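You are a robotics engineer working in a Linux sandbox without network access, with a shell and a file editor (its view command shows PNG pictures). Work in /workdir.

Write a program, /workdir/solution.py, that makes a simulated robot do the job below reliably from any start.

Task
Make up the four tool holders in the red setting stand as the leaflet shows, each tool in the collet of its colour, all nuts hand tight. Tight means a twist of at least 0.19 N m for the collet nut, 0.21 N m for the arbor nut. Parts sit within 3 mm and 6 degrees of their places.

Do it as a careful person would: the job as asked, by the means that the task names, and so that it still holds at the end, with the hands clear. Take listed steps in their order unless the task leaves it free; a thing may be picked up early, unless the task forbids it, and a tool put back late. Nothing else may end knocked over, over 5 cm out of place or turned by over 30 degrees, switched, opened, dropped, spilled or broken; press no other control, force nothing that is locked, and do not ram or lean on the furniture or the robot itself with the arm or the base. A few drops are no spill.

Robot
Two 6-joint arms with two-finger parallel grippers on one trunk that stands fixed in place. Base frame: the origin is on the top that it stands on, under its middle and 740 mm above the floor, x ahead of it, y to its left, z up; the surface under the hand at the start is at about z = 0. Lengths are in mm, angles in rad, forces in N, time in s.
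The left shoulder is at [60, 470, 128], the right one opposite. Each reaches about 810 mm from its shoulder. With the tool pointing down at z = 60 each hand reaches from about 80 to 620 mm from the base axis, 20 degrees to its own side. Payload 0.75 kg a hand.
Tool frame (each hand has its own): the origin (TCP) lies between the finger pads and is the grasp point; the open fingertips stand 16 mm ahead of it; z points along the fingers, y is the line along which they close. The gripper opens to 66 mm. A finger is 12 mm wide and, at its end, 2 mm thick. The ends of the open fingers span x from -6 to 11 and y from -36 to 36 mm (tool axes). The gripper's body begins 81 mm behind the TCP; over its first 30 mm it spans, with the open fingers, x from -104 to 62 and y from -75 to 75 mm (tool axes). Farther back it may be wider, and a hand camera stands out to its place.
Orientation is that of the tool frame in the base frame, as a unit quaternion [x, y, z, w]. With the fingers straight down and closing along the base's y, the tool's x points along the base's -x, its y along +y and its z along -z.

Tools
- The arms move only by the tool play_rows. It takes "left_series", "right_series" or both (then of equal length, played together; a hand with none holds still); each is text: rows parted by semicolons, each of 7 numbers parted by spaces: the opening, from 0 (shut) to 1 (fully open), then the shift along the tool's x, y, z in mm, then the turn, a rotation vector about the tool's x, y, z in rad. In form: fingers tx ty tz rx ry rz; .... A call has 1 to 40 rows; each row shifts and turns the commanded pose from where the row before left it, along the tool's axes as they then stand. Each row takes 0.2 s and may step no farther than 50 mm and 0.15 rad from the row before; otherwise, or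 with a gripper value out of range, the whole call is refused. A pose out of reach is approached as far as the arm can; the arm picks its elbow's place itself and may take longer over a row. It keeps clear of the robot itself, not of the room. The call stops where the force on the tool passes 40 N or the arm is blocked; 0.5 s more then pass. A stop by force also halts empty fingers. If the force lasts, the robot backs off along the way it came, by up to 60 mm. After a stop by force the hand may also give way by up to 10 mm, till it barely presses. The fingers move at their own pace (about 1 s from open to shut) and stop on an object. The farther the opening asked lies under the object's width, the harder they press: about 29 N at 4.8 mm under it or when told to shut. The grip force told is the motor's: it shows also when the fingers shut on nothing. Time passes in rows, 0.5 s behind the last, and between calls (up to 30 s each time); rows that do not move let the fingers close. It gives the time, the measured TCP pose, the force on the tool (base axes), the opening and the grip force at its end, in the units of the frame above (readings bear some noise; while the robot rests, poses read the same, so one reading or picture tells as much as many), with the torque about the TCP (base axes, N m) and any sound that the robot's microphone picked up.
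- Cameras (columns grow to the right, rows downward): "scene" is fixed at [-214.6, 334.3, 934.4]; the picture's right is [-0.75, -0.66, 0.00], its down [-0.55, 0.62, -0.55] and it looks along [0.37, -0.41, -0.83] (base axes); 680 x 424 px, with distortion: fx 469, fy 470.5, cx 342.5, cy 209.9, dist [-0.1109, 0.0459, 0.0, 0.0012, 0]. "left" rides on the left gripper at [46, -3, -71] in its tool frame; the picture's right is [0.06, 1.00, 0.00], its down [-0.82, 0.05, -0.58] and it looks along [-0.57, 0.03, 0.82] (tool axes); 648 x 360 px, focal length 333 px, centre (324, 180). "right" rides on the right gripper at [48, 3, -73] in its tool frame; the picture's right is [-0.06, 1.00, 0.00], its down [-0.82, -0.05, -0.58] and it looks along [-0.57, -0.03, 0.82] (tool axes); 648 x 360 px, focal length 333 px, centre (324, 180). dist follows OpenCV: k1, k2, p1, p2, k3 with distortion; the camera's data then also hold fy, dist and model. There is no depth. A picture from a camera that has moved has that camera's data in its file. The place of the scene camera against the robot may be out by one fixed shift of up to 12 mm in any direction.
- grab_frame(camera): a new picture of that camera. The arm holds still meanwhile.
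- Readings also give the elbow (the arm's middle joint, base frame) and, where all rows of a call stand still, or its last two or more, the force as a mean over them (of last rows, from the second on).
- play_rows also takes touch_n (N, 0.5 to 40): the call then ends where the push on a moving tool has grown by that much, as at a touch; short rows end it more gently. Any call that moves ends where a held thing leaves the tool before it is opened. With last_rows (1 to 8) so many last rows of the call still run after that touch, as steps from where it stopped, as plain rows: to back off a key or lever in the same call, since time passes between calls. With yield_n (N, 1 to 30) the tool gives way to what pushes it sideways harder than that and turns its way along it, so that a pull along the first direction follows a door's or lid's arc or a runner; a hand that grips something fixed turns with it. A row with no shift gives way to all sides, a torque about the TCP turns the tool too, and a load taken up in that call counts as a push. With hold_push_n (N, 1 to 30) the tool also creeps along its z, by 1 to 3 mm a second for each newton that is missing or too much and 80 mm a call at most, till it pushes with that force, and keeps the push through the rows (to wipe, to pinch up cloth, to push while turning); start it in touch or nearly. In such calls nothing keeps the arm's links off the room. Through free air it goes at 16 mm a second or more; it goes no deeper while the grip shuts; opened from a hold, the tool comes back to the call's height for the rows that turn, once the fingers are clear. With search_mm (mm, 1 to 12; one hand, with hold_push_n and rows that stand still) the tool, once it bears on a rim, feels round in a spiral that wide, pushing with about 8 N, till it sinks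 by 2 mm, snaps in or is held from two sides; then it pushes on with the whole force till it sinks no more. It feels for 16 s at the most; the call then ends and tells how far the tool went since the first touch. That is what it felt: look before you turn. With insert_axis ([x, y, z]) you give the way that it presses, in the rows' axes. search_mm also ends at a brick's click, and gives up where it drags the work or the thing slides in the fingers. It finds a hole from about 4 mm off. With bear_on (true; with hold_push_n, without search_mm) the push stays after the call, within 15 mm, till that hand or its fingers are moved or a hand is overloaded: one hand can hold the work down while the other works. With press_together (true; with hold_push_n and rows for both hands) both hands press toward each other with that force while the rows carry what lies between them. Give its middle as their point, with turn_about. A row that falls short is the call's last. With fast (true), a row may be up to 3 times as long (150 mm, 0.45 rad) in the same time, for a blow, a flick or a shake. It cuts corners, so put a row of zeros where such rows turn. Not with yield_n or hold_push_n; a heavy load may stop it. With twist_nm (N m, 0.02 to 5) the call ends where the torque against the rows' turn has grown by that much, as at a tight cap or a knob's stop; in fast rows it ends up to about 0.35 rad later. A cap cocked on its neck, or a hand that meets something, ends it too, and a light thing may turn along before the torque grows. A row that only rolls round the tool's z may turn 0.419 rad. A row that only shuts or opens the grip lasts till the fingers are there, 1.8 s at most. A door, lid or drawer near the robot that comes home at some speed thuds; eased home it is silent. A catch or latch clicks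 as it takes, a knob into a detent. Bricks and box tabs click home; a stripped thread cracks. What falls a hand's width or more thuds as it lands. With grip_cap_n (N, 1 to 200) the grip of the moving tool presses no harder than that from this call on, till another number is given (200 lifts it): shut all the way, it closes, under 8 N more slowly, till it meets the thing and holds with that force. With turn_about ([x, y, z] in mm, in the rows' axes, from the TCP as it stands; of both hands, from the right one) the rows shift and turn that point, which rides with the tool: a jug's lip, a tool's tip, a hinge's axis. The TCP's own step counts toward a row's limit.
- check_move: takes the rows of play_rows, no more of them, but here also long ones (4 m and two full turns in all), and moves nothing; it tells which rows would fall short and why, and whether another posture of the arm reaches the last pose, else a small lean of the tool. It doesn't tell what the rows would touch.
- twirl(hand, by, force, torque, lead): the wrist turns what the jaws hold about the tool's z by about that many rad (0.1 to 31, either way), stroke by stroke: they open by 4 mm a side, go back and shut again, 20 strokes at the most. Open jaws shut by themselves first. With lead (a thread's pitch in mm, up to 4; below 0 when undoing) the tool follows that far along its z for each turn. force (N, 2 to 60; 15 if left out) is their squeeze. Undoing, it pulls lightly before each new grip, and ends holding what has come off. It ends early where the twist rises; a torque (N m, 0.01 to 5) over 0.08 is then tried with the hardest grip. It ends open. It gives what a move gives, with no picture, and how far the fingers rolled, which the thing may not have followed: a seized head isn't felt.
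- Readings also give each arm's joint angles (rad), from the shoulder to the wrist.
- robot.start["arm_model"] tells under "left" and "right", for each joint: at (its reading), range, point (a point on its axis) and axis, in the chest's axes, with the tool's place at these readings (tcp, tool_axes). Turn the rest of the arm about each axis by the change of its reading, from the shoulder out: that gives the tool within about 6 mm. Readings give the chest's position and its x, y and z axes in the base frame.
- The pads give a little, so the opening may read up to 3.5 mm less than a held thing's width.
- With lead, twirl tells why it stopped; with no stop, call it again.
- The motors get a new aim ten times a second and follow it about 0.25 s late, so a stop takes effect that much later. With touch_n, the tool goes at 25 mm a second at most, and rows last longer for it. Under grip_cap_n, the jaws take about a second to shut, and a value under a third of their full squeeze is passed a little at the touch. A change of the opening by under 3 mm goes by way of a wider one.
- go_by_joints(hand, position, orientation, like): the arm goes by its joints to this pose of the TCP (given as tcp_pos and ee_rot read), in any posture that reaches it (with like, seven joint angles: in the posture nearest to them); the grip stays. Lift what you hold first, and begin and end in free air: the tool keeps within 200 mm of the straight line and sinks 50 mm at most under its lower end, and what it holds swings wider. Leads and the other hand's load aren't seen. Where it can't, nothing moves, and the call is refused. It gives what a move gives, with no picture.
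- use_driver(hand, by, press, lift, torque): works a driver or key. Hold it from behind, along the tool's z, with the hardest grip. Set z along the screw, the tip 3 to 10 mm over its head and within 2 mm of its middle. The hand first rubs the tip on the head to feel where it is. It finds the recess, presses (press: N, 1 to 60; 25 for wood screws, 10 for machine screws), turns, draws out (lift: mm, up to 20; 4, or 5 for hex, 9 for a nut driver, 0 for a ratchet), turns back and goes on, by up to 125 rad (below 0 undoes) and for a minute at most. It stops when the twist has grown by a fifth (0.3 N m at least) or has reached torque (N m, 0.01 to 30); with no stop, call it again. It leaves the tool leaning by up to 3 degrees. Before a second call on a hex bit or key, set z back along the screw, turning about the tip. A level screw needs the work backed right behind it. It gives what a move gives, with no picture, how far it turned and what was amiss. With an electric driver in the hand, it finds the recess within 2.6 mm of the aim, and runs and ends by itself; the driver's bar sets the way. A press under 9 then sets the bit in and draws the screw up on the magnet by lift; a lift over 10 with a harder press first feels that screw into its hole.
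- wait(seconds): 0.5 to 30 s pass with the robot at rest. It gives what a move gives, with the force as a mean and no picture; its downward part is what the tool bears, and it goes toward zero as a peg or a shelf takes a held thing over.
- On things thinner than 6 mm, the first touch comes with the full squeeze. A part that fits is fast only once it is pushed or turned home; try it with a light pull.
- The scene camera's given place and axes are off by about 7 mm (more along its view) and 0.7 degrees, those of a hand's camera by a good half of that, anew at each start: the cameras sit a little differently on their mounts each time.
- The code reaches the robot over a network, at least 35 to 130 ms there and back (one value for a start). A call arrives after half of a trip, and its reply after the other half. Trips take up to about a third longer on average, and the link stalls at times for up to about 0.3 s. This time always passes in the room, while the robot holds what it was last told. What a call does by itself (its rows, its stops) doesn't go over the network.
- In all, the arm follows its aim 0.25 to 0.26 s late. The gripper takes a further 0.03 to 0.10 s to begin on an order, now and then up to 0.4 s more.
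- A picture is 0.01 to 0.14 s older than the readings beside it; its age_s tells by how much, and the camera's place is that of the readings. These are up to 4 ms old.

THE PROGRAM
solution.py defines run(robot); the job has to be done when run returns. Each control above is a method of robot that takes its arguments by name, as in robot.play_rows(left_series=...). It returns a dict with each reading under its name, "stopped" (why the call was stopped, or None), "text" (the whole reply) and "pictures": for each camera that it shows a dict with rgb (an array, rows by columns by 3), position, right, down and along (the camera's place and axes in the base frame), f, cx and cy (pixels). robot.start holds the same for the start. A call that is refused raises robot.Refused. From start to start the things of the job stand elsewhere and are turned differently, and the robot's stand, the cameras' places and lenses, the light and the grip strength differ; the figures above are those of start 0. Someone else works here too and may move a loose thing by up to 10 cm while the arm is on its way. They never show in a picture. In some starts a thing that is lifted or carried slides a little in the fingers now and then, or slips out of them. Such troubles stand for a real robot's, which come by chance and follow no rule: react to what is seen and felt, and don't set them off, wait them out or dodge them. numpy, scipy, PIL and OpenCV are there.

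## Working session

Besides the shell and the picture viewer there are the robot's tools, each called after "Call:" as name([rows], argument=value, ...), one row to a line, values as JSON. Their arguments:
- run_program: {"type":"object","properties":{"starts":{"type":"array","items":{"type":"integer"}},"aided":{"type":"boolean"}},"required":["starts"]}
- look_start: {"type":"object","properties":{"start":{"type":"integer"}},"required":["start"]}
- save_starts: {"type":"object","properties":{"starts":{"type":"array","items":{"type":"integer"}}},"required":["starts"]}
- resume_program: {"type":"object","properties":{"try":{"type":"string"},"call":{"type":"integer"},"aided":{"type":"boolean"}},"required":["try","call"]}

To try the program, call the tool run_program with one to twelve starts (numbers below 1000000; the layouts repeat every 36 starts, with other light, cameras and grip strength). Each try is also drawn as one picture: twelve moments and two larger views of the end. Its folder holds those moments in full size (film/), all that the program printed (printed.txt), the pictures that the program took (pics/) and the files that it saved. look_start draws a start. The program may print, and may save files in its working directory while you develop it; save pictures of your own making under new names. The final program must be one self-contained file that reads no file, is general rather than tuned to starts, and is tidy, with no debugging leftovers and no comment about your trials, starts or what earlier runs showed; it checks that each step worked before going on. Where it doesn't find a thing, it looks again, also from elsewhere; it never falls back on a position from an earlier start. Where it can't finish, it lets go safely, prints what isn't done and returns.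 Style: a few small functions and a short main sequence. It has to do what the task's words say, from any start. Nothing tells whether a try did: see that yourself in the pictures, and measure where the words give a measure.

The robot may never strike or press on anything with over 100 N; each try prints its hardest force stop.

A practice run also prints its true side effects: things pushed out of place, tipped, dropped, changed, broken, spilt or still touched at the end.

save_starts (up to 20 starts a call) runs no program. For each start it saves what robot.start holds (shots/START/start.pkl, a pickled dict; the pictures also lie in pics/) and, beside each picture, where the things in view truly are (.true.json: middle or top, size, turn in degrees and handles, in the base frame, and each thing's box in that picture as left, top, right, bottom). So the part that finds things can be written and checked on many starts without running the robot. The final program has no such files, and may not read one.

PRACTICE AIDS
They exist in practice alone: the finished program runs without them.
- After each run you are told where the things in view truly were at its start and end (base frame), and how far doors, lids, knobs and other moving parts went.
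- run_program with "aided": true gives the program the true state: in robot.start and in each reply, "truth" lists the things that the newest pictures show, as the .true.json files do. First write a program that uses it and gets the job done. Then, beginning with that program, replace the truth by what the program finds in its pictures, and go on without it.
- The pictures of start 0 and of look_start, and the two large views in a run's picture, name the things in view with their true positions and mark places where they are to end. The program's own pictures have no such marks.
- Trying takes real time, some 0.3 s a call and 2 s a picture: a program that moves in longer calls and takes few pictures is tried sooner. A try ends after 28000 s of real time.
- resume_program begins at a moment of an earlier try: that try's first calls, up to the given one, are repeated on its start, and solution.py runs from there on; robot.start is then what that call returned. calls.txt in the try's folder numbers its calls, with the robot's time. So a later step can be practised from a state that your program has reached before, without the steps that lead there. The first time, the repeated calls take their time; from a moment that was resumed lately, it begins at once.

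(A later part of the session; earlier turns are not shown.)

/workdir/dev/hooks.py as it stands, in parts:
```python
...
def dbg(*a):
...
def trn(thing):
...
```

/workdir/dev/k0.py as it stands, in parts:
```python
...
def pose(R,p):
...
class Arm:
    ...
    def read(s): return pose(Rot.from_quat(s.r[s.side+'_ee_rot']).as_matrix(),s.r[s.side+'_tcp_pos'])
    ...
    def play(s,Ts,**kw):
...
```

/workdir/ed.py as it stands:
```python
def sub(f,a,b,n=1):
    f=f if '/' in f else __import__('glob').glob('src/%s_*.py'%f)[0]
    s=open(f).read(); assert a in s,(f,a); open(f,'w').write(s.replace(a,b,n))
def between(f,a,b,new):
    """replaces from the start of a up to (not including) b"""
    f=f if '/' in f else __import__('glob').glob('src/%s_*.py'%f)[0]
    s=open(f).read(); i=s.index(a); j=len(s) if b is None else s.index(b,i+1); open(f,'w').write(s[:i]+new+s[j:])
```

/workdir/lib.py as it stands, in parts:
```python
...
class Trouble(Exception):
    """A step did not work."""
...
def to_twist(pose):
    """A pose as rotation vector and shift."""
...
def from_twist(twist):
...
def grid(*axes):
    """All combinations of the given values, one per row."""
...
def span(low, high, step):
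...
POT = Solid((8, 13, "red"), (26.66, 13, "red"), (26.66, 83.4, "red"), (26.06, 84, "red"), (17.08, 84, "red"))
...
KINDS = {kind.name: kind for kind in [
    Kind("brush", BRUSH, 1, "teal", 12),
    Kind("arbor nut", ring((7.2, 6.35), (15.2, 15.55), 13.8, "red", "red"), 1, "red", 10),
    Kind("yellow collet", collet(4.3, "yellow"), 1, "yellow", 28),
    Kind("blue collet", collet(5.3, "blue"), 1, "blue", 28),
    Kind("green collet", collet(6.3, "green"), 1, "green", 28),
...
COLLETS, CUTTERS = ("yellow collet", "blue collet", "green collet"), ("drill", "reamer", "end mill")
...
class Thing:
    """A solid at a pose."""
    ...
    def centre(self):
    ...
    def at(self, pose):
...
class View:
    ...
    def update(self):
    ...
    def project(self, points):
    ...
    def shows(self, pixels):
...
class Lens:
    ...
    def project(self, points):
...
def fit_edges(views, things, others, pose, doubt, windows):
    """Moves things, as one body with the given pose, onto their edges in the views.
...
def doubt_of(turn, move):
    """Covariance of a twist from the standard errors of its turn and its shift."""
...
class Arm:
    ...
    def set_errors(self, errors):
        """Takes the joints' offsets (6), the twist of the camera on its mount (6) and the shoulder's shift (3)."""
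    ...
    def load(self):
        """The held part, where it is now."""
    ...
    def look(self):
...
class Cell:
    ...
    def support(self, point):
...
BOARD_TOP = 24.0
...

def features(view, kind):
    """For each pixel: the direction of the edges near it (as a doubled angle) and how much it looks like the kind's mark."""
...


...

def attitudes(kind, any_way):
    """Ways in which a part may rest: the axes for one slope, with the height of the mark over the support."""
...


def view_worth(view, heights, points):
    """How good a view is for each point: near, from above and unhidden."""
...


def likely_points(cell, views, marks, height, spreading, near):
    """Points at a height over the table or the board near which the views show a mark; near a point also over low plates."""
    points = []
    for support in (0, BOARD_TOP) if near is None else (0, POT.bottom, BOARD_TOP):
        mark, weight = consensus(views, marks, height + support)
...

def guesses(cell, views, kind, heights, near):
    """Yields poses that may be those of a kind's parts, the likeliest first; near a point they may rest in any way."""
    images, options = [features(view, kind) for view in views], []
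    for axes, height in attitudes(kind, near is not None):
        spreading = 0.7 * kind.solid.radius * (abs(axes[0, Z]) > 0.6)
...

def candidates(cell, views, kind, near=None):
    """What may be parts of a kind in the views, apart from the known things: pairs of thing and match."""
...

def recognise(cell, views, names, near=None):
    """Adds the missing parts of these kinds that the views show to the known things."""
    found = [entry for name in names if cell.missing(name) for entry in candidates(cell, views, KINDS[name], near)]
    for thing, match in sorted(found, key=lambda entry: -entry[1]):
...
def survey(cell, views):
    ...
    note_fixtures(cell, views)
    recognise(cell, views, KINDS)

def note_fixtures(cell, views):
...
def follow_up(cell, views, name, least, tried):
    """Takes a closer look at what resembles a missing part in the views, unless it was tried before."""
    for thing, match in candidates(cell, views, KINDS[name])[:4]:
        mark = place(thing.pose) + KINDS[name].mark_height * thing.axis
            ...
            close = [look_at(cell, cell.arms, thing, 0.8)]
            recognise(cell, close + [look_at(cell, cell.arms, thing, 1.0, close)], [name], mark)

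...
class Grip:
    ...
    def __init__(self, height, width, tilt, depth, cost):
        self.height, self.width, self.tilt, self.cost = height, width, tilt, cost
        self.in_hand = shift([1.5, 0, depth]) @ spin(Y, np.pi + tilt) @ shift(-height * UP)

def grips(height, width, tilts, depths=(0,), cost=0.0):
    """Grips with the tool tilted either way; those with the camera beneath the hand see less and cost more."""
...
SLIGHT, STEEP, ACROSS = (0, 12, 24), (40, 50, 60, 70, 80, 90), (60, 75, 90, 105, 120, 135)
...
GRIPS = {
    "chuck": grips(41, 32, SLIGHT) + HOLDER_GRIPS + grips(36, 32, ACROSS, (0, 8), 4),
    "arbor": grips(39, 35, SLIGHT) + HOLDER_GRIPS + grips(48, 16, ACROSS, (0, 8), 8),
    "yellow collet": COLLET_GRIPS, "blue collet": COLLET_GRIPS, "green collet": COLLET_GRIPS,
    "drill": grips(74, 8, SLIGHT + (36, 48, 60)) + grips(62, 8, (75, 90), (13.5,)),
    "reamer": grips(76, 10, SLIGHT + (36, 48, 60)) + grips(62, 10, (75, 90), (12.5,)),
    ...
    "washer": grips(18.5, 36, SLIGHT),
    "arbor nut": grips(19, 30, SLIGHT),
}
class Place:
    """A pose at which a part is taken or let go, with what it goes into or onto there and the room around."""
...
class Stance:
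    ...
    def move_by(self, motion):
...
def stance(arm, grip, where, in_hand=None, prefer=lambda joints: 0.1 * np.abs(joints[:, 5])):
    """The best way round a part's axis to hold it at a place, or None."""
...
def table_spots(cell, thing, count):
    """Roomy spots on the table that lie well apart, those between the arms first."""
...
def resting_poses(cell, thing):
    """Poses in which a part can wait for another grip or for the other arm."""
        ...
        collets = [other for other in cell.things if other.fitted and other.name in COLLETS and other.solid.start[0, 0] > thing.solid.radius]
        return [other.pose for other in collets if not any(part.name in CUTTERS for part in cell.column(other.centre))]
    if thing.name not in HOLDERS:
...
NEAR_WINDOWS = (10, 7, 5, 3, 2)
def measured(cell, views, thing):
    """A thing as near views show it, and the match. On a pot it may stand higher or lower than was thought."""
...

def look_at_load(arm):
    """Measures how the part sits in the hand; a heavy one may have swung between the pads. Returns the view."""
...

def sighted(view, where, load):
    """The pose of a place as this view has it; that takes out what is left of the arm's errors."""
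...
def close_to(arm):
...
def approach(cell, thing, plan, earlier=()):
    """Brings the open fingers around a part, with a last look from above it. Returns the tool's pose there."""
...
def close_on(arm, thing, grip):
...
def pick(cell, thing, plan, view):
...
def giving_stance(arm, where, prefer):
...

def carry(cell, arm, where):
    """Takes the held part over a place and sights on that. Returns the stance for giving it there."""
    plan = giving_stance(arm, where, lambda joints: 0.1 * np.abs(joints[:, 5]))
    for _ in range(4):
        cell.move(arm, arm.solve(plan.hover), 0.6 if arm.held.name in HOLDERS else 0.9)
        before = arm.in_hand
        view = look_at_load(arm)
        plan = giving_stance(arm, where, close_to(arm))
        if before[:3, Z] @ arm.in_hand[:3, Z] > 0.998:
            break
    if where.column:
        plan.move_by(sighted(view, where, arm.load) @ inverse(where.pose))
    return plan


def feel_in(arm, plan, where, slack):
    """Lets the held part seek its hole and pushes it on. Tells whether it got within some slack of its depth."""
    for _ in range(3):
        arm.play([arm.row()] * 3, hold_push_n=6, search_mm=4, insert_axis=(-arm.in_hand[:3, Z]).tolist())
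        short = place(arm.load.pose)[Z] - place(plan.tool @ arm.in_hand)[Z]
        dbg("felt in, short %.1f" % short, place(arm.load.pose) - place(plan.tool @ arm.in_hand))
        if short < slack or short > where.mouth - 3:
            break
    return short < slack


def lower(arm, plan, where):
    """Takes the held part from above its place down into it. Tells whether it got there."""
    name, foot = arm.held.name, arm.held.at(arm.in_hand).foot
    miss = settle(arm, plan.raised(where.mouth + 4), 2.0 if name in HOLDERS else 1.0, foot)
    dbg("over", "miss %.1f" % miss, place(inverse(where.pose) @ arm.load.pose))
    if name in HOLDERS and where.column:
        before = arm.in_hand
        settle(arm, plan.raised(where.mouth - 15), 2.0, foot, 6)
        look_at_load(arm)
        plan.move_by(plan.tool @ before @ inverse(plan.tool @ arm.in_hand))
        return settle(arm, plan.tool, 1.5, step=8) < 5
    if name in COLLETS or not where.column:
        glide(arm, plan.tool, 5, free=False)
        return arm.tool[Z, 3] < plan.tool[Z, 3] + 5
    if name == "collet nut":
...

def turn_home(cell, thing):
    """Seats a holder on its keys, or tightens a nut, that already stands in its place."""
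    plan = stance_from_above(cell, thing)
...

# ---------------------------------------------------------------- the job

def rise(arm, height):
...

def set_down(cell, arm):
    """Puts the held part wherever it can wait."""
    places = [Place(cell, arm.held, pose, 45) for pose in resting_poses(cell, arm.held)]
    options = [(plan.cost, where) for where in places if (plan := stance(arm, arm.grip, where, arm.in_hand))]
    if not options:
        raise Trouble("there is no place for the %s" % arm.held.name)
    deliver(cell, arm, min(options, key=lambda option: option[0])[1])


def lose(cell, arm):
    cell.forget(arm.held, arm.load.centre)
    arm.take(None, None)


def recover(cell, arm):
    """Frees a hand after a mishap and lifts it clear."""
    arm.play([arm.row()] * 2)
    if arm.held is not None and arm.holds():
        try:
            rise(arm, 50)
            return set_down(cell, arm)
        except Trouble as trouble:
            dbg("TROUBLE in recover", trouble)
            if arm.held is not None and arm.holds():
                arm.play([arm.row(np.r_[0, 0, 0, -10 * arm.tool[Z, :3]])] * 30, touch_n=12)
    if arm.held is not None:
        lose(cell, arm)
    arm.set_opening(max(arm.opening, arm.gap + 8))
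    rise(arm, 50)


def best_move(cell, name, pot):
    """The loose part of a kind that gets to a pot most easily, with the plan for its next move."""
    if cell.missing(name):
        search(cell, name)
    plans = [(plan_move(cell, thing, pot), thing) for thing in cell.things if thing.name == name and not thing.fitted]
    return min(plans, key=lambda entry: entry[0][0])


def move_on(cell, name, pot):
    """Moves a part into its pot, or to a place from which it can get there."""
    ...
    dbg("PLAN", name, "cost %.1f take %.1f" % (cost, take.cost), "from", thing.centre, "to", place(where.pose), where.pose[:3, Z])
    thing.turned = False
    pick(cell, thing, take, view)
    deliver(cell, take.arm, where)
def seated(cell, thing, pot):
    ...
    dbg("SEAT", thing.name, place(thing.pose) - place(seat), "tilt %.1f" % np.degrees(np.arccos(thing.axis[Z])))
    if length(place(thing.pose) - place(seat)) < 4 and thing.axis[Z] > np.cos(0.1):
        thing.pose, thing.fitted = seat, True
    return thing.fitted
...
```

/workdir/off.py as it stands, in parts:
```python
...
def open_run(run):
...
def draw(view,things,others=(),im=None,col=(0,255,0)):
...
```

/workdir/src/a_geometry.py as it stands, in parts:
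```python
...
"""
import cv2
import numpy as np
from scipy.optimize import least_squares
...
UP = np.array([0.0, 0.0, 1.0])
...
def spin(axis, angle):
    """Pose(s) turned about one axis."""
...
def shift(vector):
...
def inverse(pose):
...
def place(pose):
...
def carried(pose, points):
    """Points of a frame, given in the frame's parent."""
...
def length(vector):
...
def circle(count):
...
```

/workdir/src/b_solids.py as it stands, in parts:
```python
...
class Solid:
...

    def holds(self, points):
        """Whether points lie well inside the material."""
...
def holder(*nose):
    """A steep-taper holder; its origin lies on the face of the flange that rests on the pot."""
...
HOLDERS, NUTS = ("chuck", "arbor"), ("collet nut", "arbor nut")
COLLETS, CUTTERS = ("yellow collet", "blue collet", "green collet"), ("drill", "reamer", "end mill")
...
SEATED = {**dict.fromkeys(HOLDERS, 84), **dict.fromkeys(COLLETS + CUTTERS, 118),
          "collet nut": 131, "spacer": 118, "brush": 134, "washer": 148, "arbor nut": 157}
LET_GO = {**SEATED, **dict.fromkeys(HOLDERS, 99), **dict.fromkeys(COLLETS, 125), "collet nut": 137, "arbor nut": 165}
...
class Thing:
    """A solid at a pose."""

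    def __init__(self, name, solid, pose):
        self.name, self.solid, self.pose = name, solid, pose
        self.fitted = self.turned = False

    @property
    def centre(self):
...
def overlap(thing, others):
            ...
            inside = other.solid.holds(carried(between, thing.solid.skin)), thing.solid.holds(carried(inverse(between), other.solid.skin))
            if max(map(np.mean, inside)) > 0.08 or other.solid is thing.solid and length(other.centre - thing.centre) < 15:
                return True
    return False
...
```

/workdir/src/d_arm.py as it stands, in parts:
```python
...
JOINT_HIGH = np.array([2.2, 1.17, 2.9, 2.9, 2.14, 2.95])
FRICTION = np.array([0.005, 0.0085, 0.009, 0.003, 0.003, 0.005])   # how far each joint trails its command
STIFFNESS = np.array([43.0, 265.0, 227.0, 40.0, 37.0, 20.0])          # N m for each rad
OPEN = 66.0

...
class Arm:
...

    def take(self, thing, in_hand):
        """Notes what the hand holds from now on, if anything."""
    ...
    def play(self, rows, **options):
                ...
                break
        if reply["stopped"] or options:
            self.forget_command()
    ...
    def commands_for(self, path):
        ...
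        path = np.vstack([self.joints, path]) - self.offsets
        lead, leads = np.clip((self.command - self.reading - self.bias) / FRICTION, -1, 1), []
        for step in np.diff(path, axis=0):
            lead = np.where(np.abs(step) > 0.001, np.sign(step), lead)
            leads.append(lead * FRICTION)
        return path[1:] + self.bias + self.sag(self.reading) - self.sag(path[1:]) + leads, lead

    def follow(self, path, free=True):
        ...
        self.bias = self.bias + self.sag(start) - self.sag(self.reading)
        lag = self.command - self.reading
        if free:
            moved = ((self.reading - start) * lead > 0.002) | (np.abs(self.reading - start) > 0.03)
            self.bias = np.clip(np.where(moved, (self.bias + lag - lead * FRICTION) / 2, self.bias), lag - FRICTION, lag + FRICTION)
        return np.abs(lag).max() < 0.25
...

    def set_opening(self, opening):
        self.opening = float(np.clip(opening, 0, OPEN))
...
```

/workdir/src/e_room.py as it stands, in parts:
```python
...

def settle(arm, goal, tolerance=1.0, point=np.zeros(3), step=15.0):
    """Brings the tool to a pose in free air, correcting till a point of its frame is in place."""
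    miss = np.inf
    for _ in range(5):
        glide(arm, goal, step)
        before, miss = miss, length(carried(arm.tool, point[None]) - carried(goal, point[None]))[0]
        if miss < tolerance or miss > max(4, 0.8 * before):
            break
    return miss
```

```bash
cd /workdir; cp -r src tmp/src_021; cat > tmp/e1.py <<'E'
from ed import *
# ---- arm
sub('d','''FRICTION = np.array([0.005, 0.0085, 0.009, 0.003, 0.003, 0.005])   # how far each joint trails its command
STIFFNESS = np.array([43.0, 265.0, 227.0, 40.0, 37.0, 20.0])          # N m for each rad
''','''# By friction each joint trails its command by so much, and by a share of its sag on top.
FRICTION, LOAD_FRICTION = np.array([0.004, 0.002, 0.007, 0.002, 0.002, 0.004]), np.array([0, 0.62, 0.15, 0, 0, 0])
STIFFNESS = np.array([43.0, 265.0, 227.0, 40.0, 37.0, 20.0])   # N m for each rad
''')
between('d','    def take(self','    def holds(self','''    def friction(self, joints):
        return FRICTION + LOAD_FRICTION * np.abs(self.sag(joints))

    def take(self, thing, in_hand):
        """Notes what the hand holds from now on, if anything."""
        before = self.sag(self.reading)
        self.held, self.in_hand = thing, in_hand
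        self.bias = self.bias + before - self.sag(self.reading)

    def forget_command(self):
        """After a stop or a push the robot's command lies somewhere near the measured pose."""
        self.command, self.command_known, self.bias = self.reading, False, -self.sag(self.reading)

    def renew_command(self):
        """Gives the robot a known command that holds the arm where it is. This needs free air around the hand."""
        command = self.reading - self.sag(self.reading)
        goal = self.told @ inverse(link_poses(self.reading)[1]) @ link_poses(command)[1]
        with suppress(self.robot.Refused):
            self.read(self.robot.go_by_joints(hand=self.side, position=place(goal).tolist(), like=list(self.angles),
                                              orientation=Rotation.from_matrix(goal[:3, :3]).as_quat().tolist()))
            self.command, self.command_known, self.bias = command, True, -self.sag(self.reading)

''')
sub('a','import cv2\n','from contextlib import suppress\n\nimport cv2\n')
sub('d','if reply["stopped"] or options:','if reply["stopped"] or "hold_push_n" in options:')
sub('d','''        lead, leads = np.clip((self.command - self.reading - self.bias) / FRICTION, -1, 1), []
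        for step in np.diff(path, axis=0):
            lead = np.where(np.abs(step) > 0.001, np.sign(step), lead)
            leads.append(lead * FRICTION)
        return path[1:] + self.bias + self.sag(self.reading) - self.sag(path[1:]) + leads, lead
''','''        leads = [np.clip((self.command - self.reading - self.bias) / self.friction(self.reading), -1, 1)]
        for step in np.diff(path, axis=0):
            leads.append(np.where(np.abs(step) > 0.001, np.sign(step), leads[-1]))
        return (path + self.bias + self.sag(self.reading) - self.sag(path) + leads * self.friction(path))[1:], leads[-1]
''')
sub('d','''        lag = self.command - self.reading
''','''        lag, friction = self.command - self.reading, self.friction(self.reading)
''')
sub('d','(self.bias + lag - lead * FRICTION) / 2, self.bias), lag - FRICTION, lag + FRICTION)','(self.bias + lag - lead * friction) / 2, self.bias), lag - friction, lag + friction)')
between('d','    def set_opening(self',None,'''    def roll(self, angle, step=0.4, **options):
        """Turns the tool about its own axis. Tells whether it was stopped."""
        count = int(abs(angle) / step) + 1
        self.command = self.command + angle * np.eye(6)[5]
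        return bool(self.play([self.row(np.r_[0, 0, angle / count, 0, 0, 0])] * count, **options)["stopped"])

    def set_opening(self, opening):
        self.opening = float(np.clip(opening, 0, OPEN))
        self.play([self.row()])

    def release(self, opening):
        """Opens the fingers, once the arm neither presses nor pulls."""
        poses = self.commanded_poses((self.reading + self.bias)[None])
        self.command = self.reading + self.bias
        self.play(self.rows(poses))
        self.set_opening(opening)


''')
between('e','def settle(',None,'''def settle(arm, goal, tolerance=1.0, point=np.zeros(3), step=15.0):
    """Brings the tool to a pose in free air, correcting till a point of its frame is in place.

    Height counts half. Returns how far off the point stays.
    """
    misses = []
    for _ in range(8):
        glide(arm, goal, step)
        misses.append(carried(arm.tool, point[None])[0] - carried(goal, point[None])[0])
        blocked = len(misses) > 2 and length(misses[-1]) > 4 and length(np.ptp(misses[-3:], axis=0)) < 2
        if blocked or length(misses[-1] * [1, 1, 0.5]) < tolerance:
            break
    dbg("settle", len(misses), misses[-1])
    return length(misses[-1])


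def descend(arm):
    """Lowers the hand till it, or what it holds, rests on something."""
    for _ in range(30):
        height = arm.tool[Z, 3]
        glide(arm, shift(-12 * UP) @ arm.tool, 6, free=False)
        if arm.tool[Z, 3] > height - 4:
            return


''')
# ---- overlap
sub('b','''            if max(map(np.mean, inside)) > 0.08 or other.solid is thing.solid and length(other.centre - thing.centre) < 15:
''','''            alike = other.solid is thing.solid or other.name in HOLDERS and thing.name in HOLDERS
            if max(map(np.mean, inside)) > 0.08 or alike and length(other.centre - thing.centre) < max(15, 1.2 * thing.solid.radius):
''')
sub('b','''        self.fitted = self.turned = False
''','''        self.fitted = self.turned = False
        self.wound = 0.0
''')
sub('b','"""A solid at a pose."""','"""A solid at a pose. A part notes whether it is fitted and turned home, a nut also how far it is wound on."""')
# ---- grips
sub('i','shift([1.5, 0, depth])','shift([1.2, 0, depth])')
sub('i','"chuck": grips(41, 32, SLIGHT)','"chuck": grips(44, 32, SLIGHT)')
sub('i','"arbor": grips(39, 35, SLIGHT)','"arbor": grips(31.5, 35, SLIGHT, (11,), -2.5)')
sub('i','"arbor nut": grips(19, 30, SLIGHT)','"arbor nut": grips(20, 30, SLIGHT)')
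sub('i','''        return [other.pose for other in collets if not any(part.name in CUTTERS for part in cell.column(other.centre))]''',
'''        return [other.pose for other in collets + cell.sockets if not any(part.name in CUTTERS for part in cell.column(other.centre))]''')
E
python tmp/e1.py && python loads.py 021 2>&1 | tail -40; cat loads.py; grep -h "\] load" runs/021_*/log.txt | awk '{for(i=1;i<=NF;i++) if($i=="load") n=$(i+1); else if ($i=="share") print n,$(i+1)}' | sort | awk '{a[$1]=a[$1]" "$2} END{for(k in a) print k,a[k]}'
```

```text
021_start0 
  arbor l h10 t-70 g43.5: p37(0.52 0) p38(0.67 3) p39(0.67 0)
  chuck l h10 t-40 g44.2: p70(0.60 0) p71(0.88 -0) p72(0.87 0)
021_start1 
  arbor l h10 t90 g42.7: p34(0.55 1) p35(0.57 0) p36(0.55 -0)
  arbor r h39 t24 g35.4: p45(0.70 -0) p46(0.67 0) p47(0.63 0)
  chuck r h10 t-60 g44.4: p52(0.46 2) p53(0.53 -0) p54(0.54 0)
  chuck l h10 t-40 g44.9: p59(0.72 2) p60(0.92 -0) p61(0.94 0)
  chuck l h10 t90 g45.0: p66(0.43 1) p67(0.55 0) p68(0.52 0)
021_start11 
  arbor l h10 t-40 g45.1: p33(0.81 -0) p34(0.90 -0) p35(0.89 0)
  arbor r h39 t0 g35.0: p38(0.49 3) p39(0.45 -2) p40(0.47 -0)
  arbor r h39 t0 g35.1: p45(0.47 -1) p46(0.46 2) p47(0.46 -2)
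  chuck r h10 t-60 g44.7: p52(0.52 -1) p53(0.58 1) p54(0.59 -2)
  chuck l h10 t-80 g43.3: p59(0.60 0) p60(0.62 0) p61(0.61 -0)
  chuck l h10 t90 g43.1: p68(0.60 0) p69(0.61 -5) p70(0.61 0) p71(0.59 0)
021_start3 
021_start8 
  arbor l h10 t-70 g43.9: p38(0.50 1) p39(0.27 28) p40(0.40 16) p41(0.34 0) p42(0.58 -6) p43(0.22 -11) p44(0.28 12) p45(0.27 11) p46(0.25 -16) p47(0.27 -6)
021_start9 
  arbor l h10 t-70 g45.1: p40(0.29 24) p41(0.29 -6) p42(0.28 -0) p43(0.32 -30) p44(0.24 0)
  arbor l h10 t-40 g45.4: p52(0.58 3) p53(0.51 1) p54(0.40 1)
  arbor l h39 t0 g31.3: p62(0.27 -27) p63(0.24 -0) p64(0.29 -3)
  arbor l h10 t90 g43.4: p114(0.54 1) p115(0.61 0) p116(0.59 0)
  arbor l h39 t0 g35.4: p121(0.56 0) p122(0.55 -0) p123(0.55 -0)
import sys,re,glob
for d in sorted(glob.glob('runs/%s_start*'%sys.argv[1])):
    out=[]
    for l in open(d+'/log.txt'):
        m=re.search(r'gripped (chuck|arbor) (\w+) h (\S+) tilt (\S+) gap (\S+)',l)
        if m: out.append('\n  %s %s h%s t%s g%s:'%(m[1],m[2][0],m[3],m[4],m[5]))
        m=re.search(r'load (chuck|arbor) pic (\d+) share (\S+) gap (\S+) \[\s*(\S+)\s+(\S+)',l)
        if m: out.append(' p%s(%s %.0f)'%(m[2],m[3],float(m[6])))
    print(d[5:],re.sub(r'\n[^\n]*:(?=\n|$)','',''.join(out)))
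end  0.53 0.57 0.69 0.78
spacer  0.71 0.80
reamer  0.63 0.65 0.77 0.78 0.79 0.81
drill  0.30 0.35 0.50 0.70 0.73 0.75
washer  0.41 0.61
yellow  0.49 0.55 0.55 0.61
collet  0.46 0.47 0.51 0.53 0.56 0.56 0.57 0.59 0.59 0.60 0.60 0.63 0.63 0.71
chuck  0.43 0.46 0.52 0.52 0.53 0.54 0.55 0.58 0.59 0.59 0.60 0.60 0.60 0.61 0.61 0.61 0.62 0.72 0.87 0.88 0.92 0.94
arbor  0.22 0.24 0.24 0.25 0.27 0.27 0.27 0.27 0.28 0.28 0.29 0.29 0.29 0.32 0.34 0.40 0.40 0.45 0.46 0.46 0.47 0.47 0.49 0.50 0.51 0.52 0.54 0.55 0.55 0.55 0.55 0.56 0.57 0.58 0.58 0.59 0.61 0.62 0.63 0.67 0.67 0.67 0.70 0.73 0.81 0.89 0.90
brush  0.64 0.64
green  0.43 0.43 0.50 0.52
blue  0.54 0.56 0.56 0.57 0.65 0.68 0.78
```

```bash
cd /workdir; cat > tmp/e2.py <<'E'
from ed import *
between('j','def look_at_load','def sighted','''def fit_load(view, arm, starts, doubt):
    """The motion of the held part, in the tool's frame, that fits a view best, and the share of its edges found."""
    fits = []
    for twist in starts:
        start = view.tool @ from_twist(twist)
        pose, _, share = fit_edges([view], [arm.held.at(start @ arm.in_hand)], [], start, doubt, NEAR_WINDOWS)
        fits.append((inverse(view.tool) @ pose, share - 0.03 * length(twist * [2, 1, 2, 0.1, 0.1, 0.1])))
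    return max(fits, key=lambda entry: entry[1])


def look_at_load(arm):
    """Measures how the part sits in the hand, where it may have swung or slid. Returns the view."""
    if not arm.holds():
        raise Trouble("the %s has slipped out" % arm.held.name)
    view, name, none = arm.look(), arm.held.name, [0]
    swings = span(-0.3, 0.3, 0.1) if name in HOLDERS else (0, -0.15, 0.15) if name in COLLETS + CUTTERS else none
    doubt = doubt_of([0.01, 0.08 if len(swings) > 1 else 0.01, 0.01], [2, 0.5, 2])
    motion, share = fit_load(view, arm, grid(none, swings, none, none, none, none), doubt)
    if share < 0.42:
        swings, slides = span(-1.2, 1.2, 0.12) if name in HOLDERS else span(-0.45, 0.45, 0.15), (-6, 0, 6)
        wider = fit_load(view, arm, grid(none, swings, none, slides, none, slides), doubt_of([0.05, 0.08, 0.05], [3, 0.5, 3]))
        dbg("wider %.2f -> %.2f" % (share, wider[1]))
        motion, share = wider if wider[1] > share + 0.05 else (motion, share)
    dbg("load", name, "pic", view.n, "share %.2f gap %.1f" % (share, arm.gap), to_twist(motion) * [57, 57, 57, 1, 1, 1])
    if share > 0.25:
        arm.in_hand = motion @ arm.in_hand
    elif name in HOLDERS:
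        raise Trouble("the %s does not show in the hand" % name)
    dbg("believed", arm.load.centre, "tilt %.1f" % np.degrees(np.arccos(arm.load.axis[Z])))
    trn(arm.load)
    return view


''')
E
python tmp/e2.py; cat src/[a-z]_*.py > lib.py; cat > t41.py <<'E'
from off import *
import lib,sys
lib.dbg=print; lib.trn=lambda t:None
run=sys.argv[1]; cell,views=open_run(run); ims=[]
for n in map(int,sys.argv[2:]):
    v=views[n]; a=v.arm; a.set_errors(v.info['errors']); v.update(); name,ih=v.info['held']
    a.held=Thing(name,KINDS[name].solid,None); a.in_hand=ih; a.reading=v.reading; a.holds=lambda:True; a.look=lambda:v; a.gap=v.gap
    t=time.time()
    try: look_at_load(a)
    except Trouble as e: print(e)
    T=min([t for t in v.info['truth'] if name.split()[-1] in t['name']],key=lambda t:length(t['centre']-a.load.centre)); print('  true',T['centre'],T['tilt'],'%.1fs'%(time.time()-t))
    ims.append(draw(v,[a.load]))
ims+=[0*ims[0]]*(len(ims)%2)
cv2.imwrite('tmp/a.png',np.vstack([np.hstack(ims[i:i+2]) for i in range(0,len(ims),2)]))
E
python t41.py 021_start8 39 40 41 42
```

```text
wider 0.21 -> 0.94
load arbor pic 39 share 0.94 gap 42.2 [-0.48 29.06 -0.71 -7.23 -0.02 -5.55]
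believed [292.25 -26.18 179.27] tilt 30.0
  true [288.0, -27.0, 180.0] 35 5.3s
wider 0.40 -> 0.72
load arbor pic 40 share 0.72 gap 42.2 [ 0.51  5.56  0.44 -6.07  0.19 -5.22]
believed [294.29 -28.47 183.25] tilt 6.6
  true [289.0, -28.0, 184.0] 6 7.2s
wider 0.34 -> 0.67
load arbor pic 41 share 0.67 gap 42.2 [ 1.23 -9.82  0.67 -7.58  0.03 -3.17]
believed [293.47 -27.32 181.74] tilt 9.1
  true [289.0, -27.0, 185.0] 10 5.0s
load arbor pic 42 share 0.58 gap 42.4 [ 0.13 -6.26  0.07 -0.34  0.09  0.72]
believed [303.96 -29.94 156.78] tilt 4.6
  true [292.0, -26.0, 159.0] 15 0.2s
```

```bash
cd /workdir; cat > tmp/e3.py <<'E'
from ed import *
between('j','def carry(','# ---------------------------------------------------------------- the job','''def carry(cell, arm, where):
    """Takes the held part over a place and sights on that. Returns the stance for giving it there."""
    wound_back = arm.held.name in NUTS and where.column
    plan = giving_stance(arm, where, lambda joints: 3 * np.abs(joints[:, 5] + 2.3) if wound_back else 0.1 * np.abs(joints[:, 5]))
    for _ in range(4):
        cell.move(arm, arm.solve(plan.hover), 0.6 if arm.held.name in HOLDERS else 0.9)
        before = arm.in_hand
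        view = look_at_load(arm)
        plan = giving_stance(arm, where, close_to(arm))
        if before[:3, Z] @ arm.in_hand[:3, Z] > 0.998:
            break
    if where.column:
        plan.move_by(sighted(view, where, arm.load) @ inverse(where.pose))
    return plan


def feel_in(arm, plan, where, slack):
    """Lets the held part seek its hole and pushes it on. Tells whether it got within some slack of its depth."""
    for _ in range(3):
        arm.play([arm.row()] * 3, hold_push_n=6, search_mm=4, insert_axis=(-arm.in_hand[:3, Z]).tolist())
        miss = place(arm.load.pose) - place(plan.tool @ arm.in_hand)
        dbg("felt in", miss)
        if length(miss[:2]) > 6:
            return False
        if miss[Z] < slack or miss[Z] > where.mouth - 3:
            break
    return miss[Z] < slack


def lower_holder(arm, plan, where, foot):
    """Lowers a holder's taper into a pot. A holder that meets the rim swings in the fingers, so that is checked on the way."""
    before = arm.in_hand
    if settle(arm, plan.raised(where.mouth - 15), 2.0, foot, 6) > 6:
        return False
    look_at_load(arm)
    plan.move_by(plan.tool @ before @ inverse(plan.tool @ arm.in_hand))
    return before[:3, Z] @ arm.in_hand[:3, Z] > np.cos(0.1) and settle(arm, plan.tool, 1.5, step=8) < 5


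def lower(arm, plan, where):
    """Takes the held part from above its place down into it. Tells whether it got there."""
    name, foot = arm.held.name, arm.held.at(arm.in_hand).foot
    if settle(arm, plan.raised(where.mouth + 4), 2.0 if name in HOLDERS else 0.9, foot) > 4:
        return False
    if name in HOLDERS and where.column:
        return lower_holder(arm, plan, where, foot)
    if name in COLLETS or not where.column:
        glide(arm, plan.tool, 5, free=False)
        return arm.tool[Z, 3] < plan.tool[Z, 3] + 5
    if name == "collet nut":
        settle(arm, plan.raised(12), 1.0, foot, 10)
    return feel_in(arm, plan, where, 8 if name in CUTTERS else 4)


def let_go(arm, plan, where):
    thing = arm.held
    arm.release(plan.opening)
    arm.take(None, None)
    dbg("let go", place(arm.tool) - place(plan.tool))
    drop = LET_GO[thing.name] - SEATED[thing.name] - KEY_HEIGHT * (thing.name in HOLDERS)
    thing.pose = shift(-drop * bool(where.column) * UP) @ where.pose


def lift_to(arm, height, step=15.0, free=True):
    glide(arm, shift((height - arm.tool[Z, 3]) * UP) @ arm.tool, step, free)


def deliver(cell, arm, where):
    """Puts the held part in a place. A nut is screwed on there."""
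    for _ in range(3):
        plan = carry(cell, arm, where)
        if lower(arm, plan, where):
            break
        dbg("not in", place(inverse(where.pose) @ arm.load.pose))
        trn(arm.load)
        lift_to(arm, plan.hover[Z, 3], 8, False)
    else:
        raise Trouble("the %s does not go in" % arm.held.name)
    dbg("put at", place(inverse(where.pose) @ arm.load.pose))
    trn(arm.load)
    if arm.held.name in NUTS and where.column:
        nut = arm.held
        nut.pose = plan.tool @ arm.in_hand
        arm.take(None, None)
        screw_on(arm, nut)
        lift_to(arm, plan.hover[Z, 3])
    else:
        let_go(arm, plan, where)
        glide(arm, plan.raised(25))
        arm.opening = OPEN
        glide(arm, plan.hover)


# ---------------------------------------------------------------- turning

NUT_PITCH, NUT_TORQUE, WRIST_END = 1.5, 0.35, 2.8


def regrip(arm, nut, way):
    """Winds the open hand back and closes it on a nut, with the wrist's axis on the nut's."""
    grip = GRIPS[nut.name][0]
    arm.roll(-way * WRIST_END - arm.reading[5])
    heading = spin(Z, np.arctan2(arm.tool[Y, X], arm.tool[X, X]))
    if settle(arm, shift(place(nut.pose) + grip.height * UP) @ heading @ spin(X, np.pi)) > 4:
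        raise Trouble("the fingers do not get around the %s" % nut.name)
    close_on(arm, nut, grip)


def stroke(arm, nut, way, step, torque):
    """Turns a nut on (way 1) or off (way -1) as far as the wrist goes, and lets go of it.

    Returns the angle, and whether the stroke ended at the torque.
    """
    if arm.opening > 0:
        regrip(arm, nut, way)
    glide(arm, shift(-(1 + 3 * way) * UP) @ arm.tool, free=False)
    before = arm.reading[5]
    stopped = arm.roll(way * WRIST_END - before, step, twist_nm=torque)
    angle = arm.reading[5] - before
    dbg("stroke %.2f wound %.1f" % (angle, nut.wound + angle), stopped, place(arm.tool) - place(nut.pose), "gap", arm.gap)
    nut.wound = max(nut.wound + angle, 0)
    nut.pose[Z, 3] = max(LET_GO[nut.name] - NUT_PITCH * nut.wound / (2 * np.pi), SEATED[nut.name])
    arm.release(arm.grip.width + 14)
    dbg("  released", place(arm.tool) - place(nut.pose))
    trn(nut)
    return abs(angle), stopped


def screw_on(arm, nut):
    """Runs a nut down till it stops, then turns it slowly till it holds the torque from a fresh grip."""
    stopped = False
    for _ in range(14):
        again = stopped
        angle, stopped = stroke(arm, nut, 1, 0.07 if again else 0.2, NUT_TORQUE if again else 0.25)
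        if again and stopped and angle < 0.6:
            nut.turned = True
            test_tight(arm, nut)
            return
    raise Trouble("the %s does not get tight" % nut.name)


def screw_off(arm, nut):
    """Turns a nut back till it lies loose on the end of its thread."""
    for _ in range(int(nut.wound / (2 * WRIST_END)) + 2):
        stroke(arm, nut, -1, 0.2, 2.0)
    nut.wound = 0.0


def turn_onto_keys(arm, holder):
    """Turns a holder in its pot, bearing down lightly, till the pot's keys drop into its slots."""
    close_on(arm, holder, GRIPS[holder.name][0])
    roll = arm.row(np.array([0, 0, -0.14 * np.sign(arm.joints[5]), 0, 0, 0]))
    arm.play([arm.row()] * 3 + [roll] * 25, twist_nm=0.25, hold_push_n=4)
    arm.release(OPEN)
    dbg("keyed, released", place(arm.tool) - place(holder.pose))
    holder.pose, holder.turned = shift((SEATED[holder.name] - place(holder.pose)[Z]) * UP) @ holder.pose, True


def turn(cell, thing, action):
    """Brings the handier arm's fingers around an upright part, with the wrist wound up, and lets it turn the part."""
    where = Place(cell, thing, thing.pose, 45)
    plans = [stance(arm, GRIPS[thing.name][0], where, prefer=lambda joints: 20 * (np.abs(joints[:, 5]) < 0.9)) for arm in cell.arms]
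    if not any(plans):
        raise Trouble("no arm can turn the %s" % thing.name)
    plan = min(filter(None, plans), key=lambda plan: plan.cost + effort(plan.arm, plan.arm.solve(plan.hover)))
    approach(cell, thing, plan)
    action(plan.arm, thing)
    lift_to(plan.arm, plan.hover[Z, 3])


''')
between('j','def set_down(','def best_move(','''def set_down(cell, arm):
    """Puts the held part wherever it can wait."""
    places = [Place(cell, arm.held, pose, 45) for pose in resting_poses(cell, arm.held)]
    options = [(plan.cost, where) for where in places if (plan := stance(arm, arm.grip, where, arm.in_hand))]
    if not options:
        raise Trouble("there is no place for the %s" % arm.held.name)
    deliver(cell, arm, min(options, key=lambda option: option[0])[1])


def lay_down(cell, arm):
    """Lowers the held part onto a free spot of the table, however it hangs in the fingers."""
    spots = np.array(table_spots(cell, arm.held, 6)).reshape(-1, 1, 1, 3)
    tools = (shift(spots + 150 * UP) @ spin(Z, circle(12))[:, None] @ spin(Y, np.pi + np.array([0, -0.6, -1.1]))).reshape(-1, 4, 4)
    joints = arm.solve(tools, 0.1)
    cost = 5 * np.maximum((tools @ arm.in_hand)[:, Z, Z] * (arm.held.name in HOLDERS + CUTTERS), 0) + effort(arm, joints) / 3
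    cost += 0 * arm.solve(shift(-130 * UP) @ tools)[:, 0] + 10 * (arm_clearance(arm, cell.heights(), np.nan_to_num(joints), OPEN) < 25)
    if np.isfinite(cost).any():
        cell.move(arm, joints[np.nanargmin(cost)], 0.6)
    descend(arm)


def recover(cell, arm):
    """Frees a hand after a mishap and lifts it clear."""
    arm.play([arm.row()] * 2)
    for way_down in (set_down, lay_down):
        if arm.held is not None and arm.holds():
            try:
                rise(arm, 50)
                way_down(cell, arm)
            except Trouble as trouble:
                dbg("TROUBLE in recover", trouble)
                print("Putting down:", trouble)
    if arm.held is not None:
        cell.forget(arm.held, arm.load.centre)
    arm.release(max(arm.opening, arm.gap + 12))
    arm.take(None, None)
    rise(arm, 50)


''')
sub('j','''    thing.turned = False
    pick(''','''    if thing.wound:
        return turn(cell, thing, screw_off)
    thing.turned = False
    pick(''')
sub('j','''        turn_home(cell, thing)
''','''        turn(cell, thing, turn_onto_keys if thing.name in HOLDERS else screw_on)
''')
sub('j','''    if length(place(thing.pose) - place(seat)) < 4 and thing.axis[Z] > np.cos(0.1):
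''','''    jammed = thing.name in NUTS and NUT_PITCH * thing.wound / (2 * np.pi) < LET_GO[thing.name] - SEATED[thing.name] - 3.5
    if length(place(thing.pose) - place(seat)) < 4 and thing.axis[Z] > np.cos(0.1) and not jammed:
''')
# holders
sub('j','def fit_load(','''def reversed_holder(pose):
    """A holder's pose, turned end for end about its flange."""
    return pose @ shift(20 * UP) @ spin(X, np.pi)


def tell_holders_apart(cell):
    """Looks at the holders from close by: which are real, which way round they lie and which is the arbor."""
    readings = []
    for thing in [thing for thing in cell.things if thing.name in HOLDERS]:
        view = look_at(cell, cell.arms, thing, 0.9)
        cell.things.remove(thing)
        fits = {name: max((measured(cell, [view], Thing(name, KINDS[name].solid, pose)) for pose in (thing.pose, reversed_holder(thing.pose))),
                          key=lambda entry: entry[1]) for name in HOLDERS}
        best, match = max(fits.values(), key=lambda entry: entry[1])
        if match > 0.3 and not overlap(best, cell.things):
            cell.things.append(best)
            readings.append((fits["arbor"][1] - fits["chuck"][1], best, fits))
    for rank, (lead, best, fits) in enumerate(sorted(readings, key=lambda entry: -entry[0])):
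        cell.things.remove(best)
        name = "arbor" if rank == 0 and (lead > 0 or len(readings) == 4) else "chuck"
        cell.things.append(fits[name][0])
        dbg("holder", name, "lead %.2f" % lead, fits[name][0].centre)


def fit_load(''')
sub('h','''            recognise(cell, close + [look_at(cell, cell.arms, thing, 1.0, close)], [name], mark)''','''            recognise(cell, close + [look_at(cell, cell.arms, thing, 1.0, close)], HOLDERS if name in HOLDERS else [name], mark)''')
E
python tmp/e3.py; cat t40.py; cat t36.py
```

```text
from t36 import *
cell,views=open_run('021_start9'); n=35; note_fixtures(cell,views[:n]); recognise(cell,views[:n],[k for k in KINDS if k not in HOLDERS])
p=np.array([393,62,20.])
S=[v for v in views[125:260] if v.shows(v.project(p)) and length(v.eye-p)<330]
print([v.n for v in S])
ims=[crop(v,v.rgb[...,::-1],Thing('chuck',CHUCK,shift(p)),300,110) for v in S[:8]]
cv2.imwrite('tmp/a.png',mont(ims,4))
for t,m in candidates(cell,S[:2],KINDS['chuck'],p)[:4]: print('%.2f'%m,t.centre,t.axis,[o.name for o in cell.around() if overlap(t,[o])])
from off import *
import lib,sys
lib.dbg=lambda *a:None
def prep(run):
    cell,views=open_run(run)
    n=int(re.search(r' p(\d+)\] CHECKPOINT',open('runs/%s/log.txt'%run).read())[1]) if run>'012' else len(views)
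    views=[v for v in views[:n] if v.gap>60]; note_fixtures(cell,views); return cell,views
if __name__=='__main__':
  for run in sys.argv[1:]:
    cell,views=prep(run); T=[t for t in true_things(int(run.split('start')[1])%36) if t.name in HOLDERS]
    for name in HOLDERS:
        F=candidates(cell,views,KINDS[name])
        def lab(t):
            d=min([(length(t.centre-o.centre),i) for i,o in enumerate(T)]); o=T[d[1]]; return '%s%d:%.0f'%(o.name[0],d[1],d[0]) if d[0]<40 else 'x'
        print(run,name,*['%.2f(%s)'%(m,lab(t)) for t,m in F[:7]])
```

```bash
cd /workdir; cat > tmp/e4.py <<'E'
from ed import *
between('h','def attitudes(','def view_worth','''def attitudes(kind, slopes):
    """Ways in which a part may rest: the axes for each slope (degrees), with the height of the mark over the support."""
    for slope in np.radians(slopes[kind.name in HOLDERS]):
        headings = circle(int(44.5 * np.cos(slope)) + 1)
        axes = np.c_[np.cos(slope) * np.cos(headings), np.cos(slope) * np.sin(headings), np.sin(slope) + 0 * headings]
        yield axes, np.max((kind.solid.start - [0, kind.mark_height]) @ [np.cos(slope), -np.sin(slope)])


''')
sub('h','''def features(''','''# Slopes at which parts are sought, for small parts and for holders: as laid out, as fallen, and in any way.
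LAID_OUT, FALLEN, ANY_WAY = ([90], [0]), ([90, 0, -90], [0, 14, -14]), (span(-90, 90, 30), span(-90, 90, 15))


def features(''')
sub('h','''def guesses(cell, views, kind, heights, near):
    """Yields poses that may be those of a kind's parts, the likeliest first; near a point they may rest in any way."""''','''def guesses(cell, views, kind, heights, slopes, near):
    """Yields poses that may be those of a kind's parts, the likeliest first."""''')
sub('h','attitudes(kind, near is not None)','attitudes(kind, slopes)')
sub('h','def candidates(cell, views, kind, near=None):','def candidates(cell, views, kind, slopes, near=None):')
sub('h','guesses(cell, views, kind, heights, near):\n        thing','guesses(cell, views, kind, heights, slopes, near):\n        thing')
sub('h','def recognise(cell, views, names, near=None):','def recognise(cell, views, names, slopes, near=None):')
sub('h','candidates(cell, views, KINDS[name], near)]','candidates(cell, views, KINDS[name], slopes, near)]')
sub('h','recognise(cell, views, KINDS)','recognise(cell, views, KINDS, LAID_OUT)')
sub('h','candidates(cell, views, KINDS[name])[:4]','candidates(cell, views, KINDS[name], FALLEN)[:4]')
sub('h','else [name], mark)','else [name], ANY_WAY, mark)')
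sub('h','''(0, BOARD_TOP) if near is None else (0, POT.bottom, BOARD_TOP):''','''(0, BOARD_TOP) if near is None else (0, POT.bottom, BOARD_TOP, POT.top):''')
sub('h','near a point also over low plates."""','near a point also over the stand."""')
E
python tmp/e4.py; cat src/[a-z]_*.py > lib.py; cat > t42.py <<'E'
from t36 import *
cell,views=open_run('021_start9'); n=35; note_fixtures(cell,views[:n]); recognise(cell,views[:n],[k for k in KINDS if k not in HOLDERS],LAID_OUT)
p=np.array([387,64,20.])
S=[v for v in views[125:260] if v.shows(v.project(p)) and length(v.eye-p)<520]
for v in S[:14]:
    t0=time.time(); F=candidates(cell,[v],KINDS['chuck'],FALLEN)
    print(v.n,'d%.0f'%length(v.eye-p),'%.1fs'%(time.time()-t0),*['%.2f(%s)'%(m,'OK' if length(t.centre-p)<25 else '%.0f,%.0f'%tuple(t.centre[:2])) for t,m in F[:4]])
E
python t42.py; grep -n "follow up\|found\|TROUBLE" runs/021_start9/log.txt | sed -n 14,60p | cut -c1-120
```

```text
155 d357 0.9s 0.69(440,205) 0.26(406,92) 0.20(OK) 0.16(OK)
163 d309 0.5s 0.63(OK) 0.38(367,195) 0.00(364,195) 0.00(379,227)
208 d356 0.7s 0.69(439,205) 0.27(403,92) 0.14(OK) 0.14(OK)
216 d312 0.5s 0.59(OK) 0.00(379,227) 0.00(285,85) 0.00(377,228)
250 d448 0.6s 0.53(376,234) 0.17(335,227) 0.01(349,250) 0.00(351,264)
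259 d357 0.7s 0.72(439,206) 0.29(OK) 0.25(OK) 0.13(OK)
20:[ 149.6 c149 p35] found arbor 0.44 [258.54 391.27  21.33] [-0.35 -0.94  0.  ]
21:[ 149.6 c149 p35] found collet nut 0.41 [ 282.03 -153.35   34.88] [-0.  0.  1.]
22:[ 149.6 c149 p35] found collet nut 0.40 [ 336.35 -304.26   34.91] [-0.  0.  1.]
25:[ 149.6 c149 p35] follow up reamer 0.18 [ 485.65 -192.98   46.94]
26:[ 185.9 c160 p37] found reamer 0.77 [ 401.81 -147.13   58.22] [0. 0. 1.]
49:[ 231.7 c206 p44] TROUBLE the left hand was stopped
63:[ 259.6 c239 p48] follow up arbor 0.27 [117.52 155.26  21.62]
64:[ 268.6 c247 p50] found arbor 0.39 [117.13 151.54  21.6 ] [-0.07  1.   -0.01]
65:[ 268.6 c247 p50] TROUBLE the arbor was not where it had been
87:[ 332.0 c310 p56] TROUBLE the fingers do not get around the arbor
125:[ 430.2 c415 p69] follow up arbor 0.08 [342.49 164.33  22.13]
126:[ 440.2 c426 p71] follow up arbor 0.01 [407.43 104.85  22.67]
127:[ 448.4 c434 p73] follow up arbor 0.01 [ 320.5  -263.87   46.68]
128:[ 472.2 c452 p76] follow up arbor 0.30 [392.3   75.63  22.49]
129:[ 531.4 c517 p90] follow up arbor 0.09 [292.05 252.34 101.05]
130:[ 544.1 c528 p92] follow up arbor 0.05 [277.98 131.73  22.83]
131:[ 636.6 c606 p110] follow up arbor 0.60 [495.59 511.    20.8 ]
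132:[ 645.8 c614 p112] found arbor 0.57 [495.7  512.45  19.91] [-0.24 -0.97 -0.  ]
133:[ 645.8 c614 p112] TROUBLE the arbor was not where it had been
199:[ 788.3 c775 p129] follow up chuck 0.21 [389.94 389.07  23.78]
200:[ 793.5 c783 p131] follow up chuck 0.10 [311.14 432.31  22.45]
201:[ 815.9 c807 p137] follow up chuck 0.10 [388.74 475.18  22.22]
202:[ 819.8 c815 p139] follow up chuck 0.08 [383.05 431.44  22.18]
203:[ 861.9 c859 p150] follow up chuck 0.05 [356.76 470.25  22.77]
204:[1001.5 c980 p179] follow up chuck 0.10 [ 103.92 -564.6    22.64]
205:[1014.9 c988 p181] follow up chuck 0.05 [436.76 479.57  22.44]
206:[1024.4 c999 p183] TROUBLE the chuck is not to be found
207:[1044.4 c1019 p187] follow up chuck 0.09 [304.3  441.97  23.27]
208:[1051.8 c1027 p189] follow up chuck 0.09 [404.29 390.01  22.72]
209:[1059.7 c1035 p191] follow up chuck 0.09 [379.93 480.1   23.14]
210:[1098.2 c1075 p201] follow up chuck 0.18 [426.68 465.29  22.95]
211:[1106.0 c1083 p203] follow up chuck 0.06 [-35.53 412.16  22.56]
212:[1234.8 c1194 p230] follow up chuck 0.13 [ 108.19 -565.04   22.48]
213:[1247.6 c1202 p232] TROUBLE the chuck is not to be found
214:[1266.7 c1221 p235] follow up chuck 0.36 [304.13 431.58  21.77]
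215:[1271.2 c1229 p237] follow up chuck 0.32 [385.45 389.78  23.28]
216:[1287.4 c1241 p240] follow up chuck 0.11 [382.99 473.29  22.08]
217:[1320.9 c1277 p249] follow up chuck 0.26 [300.59 384.88  22.88]
218:[1333.2 c1289 p252] follow up chuck 0.05 [-27.85 404.35  22.54]
219:[1374.8 c1321 p260] follow up chuck 0.29 [391.34  76.06  23.38]
220:[1466.8 c1414 p281] follow up chuck 0.12 [ 119.58 -576.05   22.76]
221:[1477.4 c1422 p283] follow up chuck 0.10 [424.16 475.43  22.84]
222:[1488.1 c1433 p285] TROUBLE the chuck is not to be found
223:[1505.7 c1449 p288] follow up chuck 0.47 [302.5  437.12  23.53]
224:[1515.3 c1461 p291] follow up chuck 0.20 [339.23 459.88  22.64]
225:[1520.6 c1469 p293] follow up chuck 0.11 [388.89 476.09  22.61]
226:[1561.9 c1513 p304] follow up chuck 0.23 [426.71 464.99  22.96]
```

```bash
cd /workdir; cat > t42.py <<'E'
from t36 import *
cell,views=open_run('021_start9'); n=35; note_fixtures(cell,views[:n]); recognise(cell,views[:n],[k for k in KINDS if k not in HOLDERS],LAID_OUT)
p=np.array([391,76,23.])
for V in ([260,261],[76,77]):
    V=[views[i] for i in V]
    t0=time.time(); F=candidates(cell,V,KINDS['chuck'],ANY_WAY,p)
    print('%.1fs'%(time.time()-t0),*['%.2f(%s %s %s)'%(m,t.centre.round(),t.axis,[o.name for o in cell.around() if overlap(t,[o])]) for t,m in F[:2]],sep='\n')
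    T=F[0][0]
    ims=[draw(v,[T]+[t for t in cell.things if 'yellow' in t.name]) for v in V]
    if V[0].n==260: cv2.imwrite('tmp/a.png',np.hstack(ims))
E
python t42.py
```

```text
3.5s
0.13([386.  57.  21.] [0.19 0.98 0.01] [])
0.12([407.  86.  58.] [-0.17 -0.84  0.51] [])
3.7s
0.27([376.  65.  32.] [0.49 0.83 0.28] [])
0.13([404.  89.  32.] [-0.66 -0.7  -0.26] [])
```

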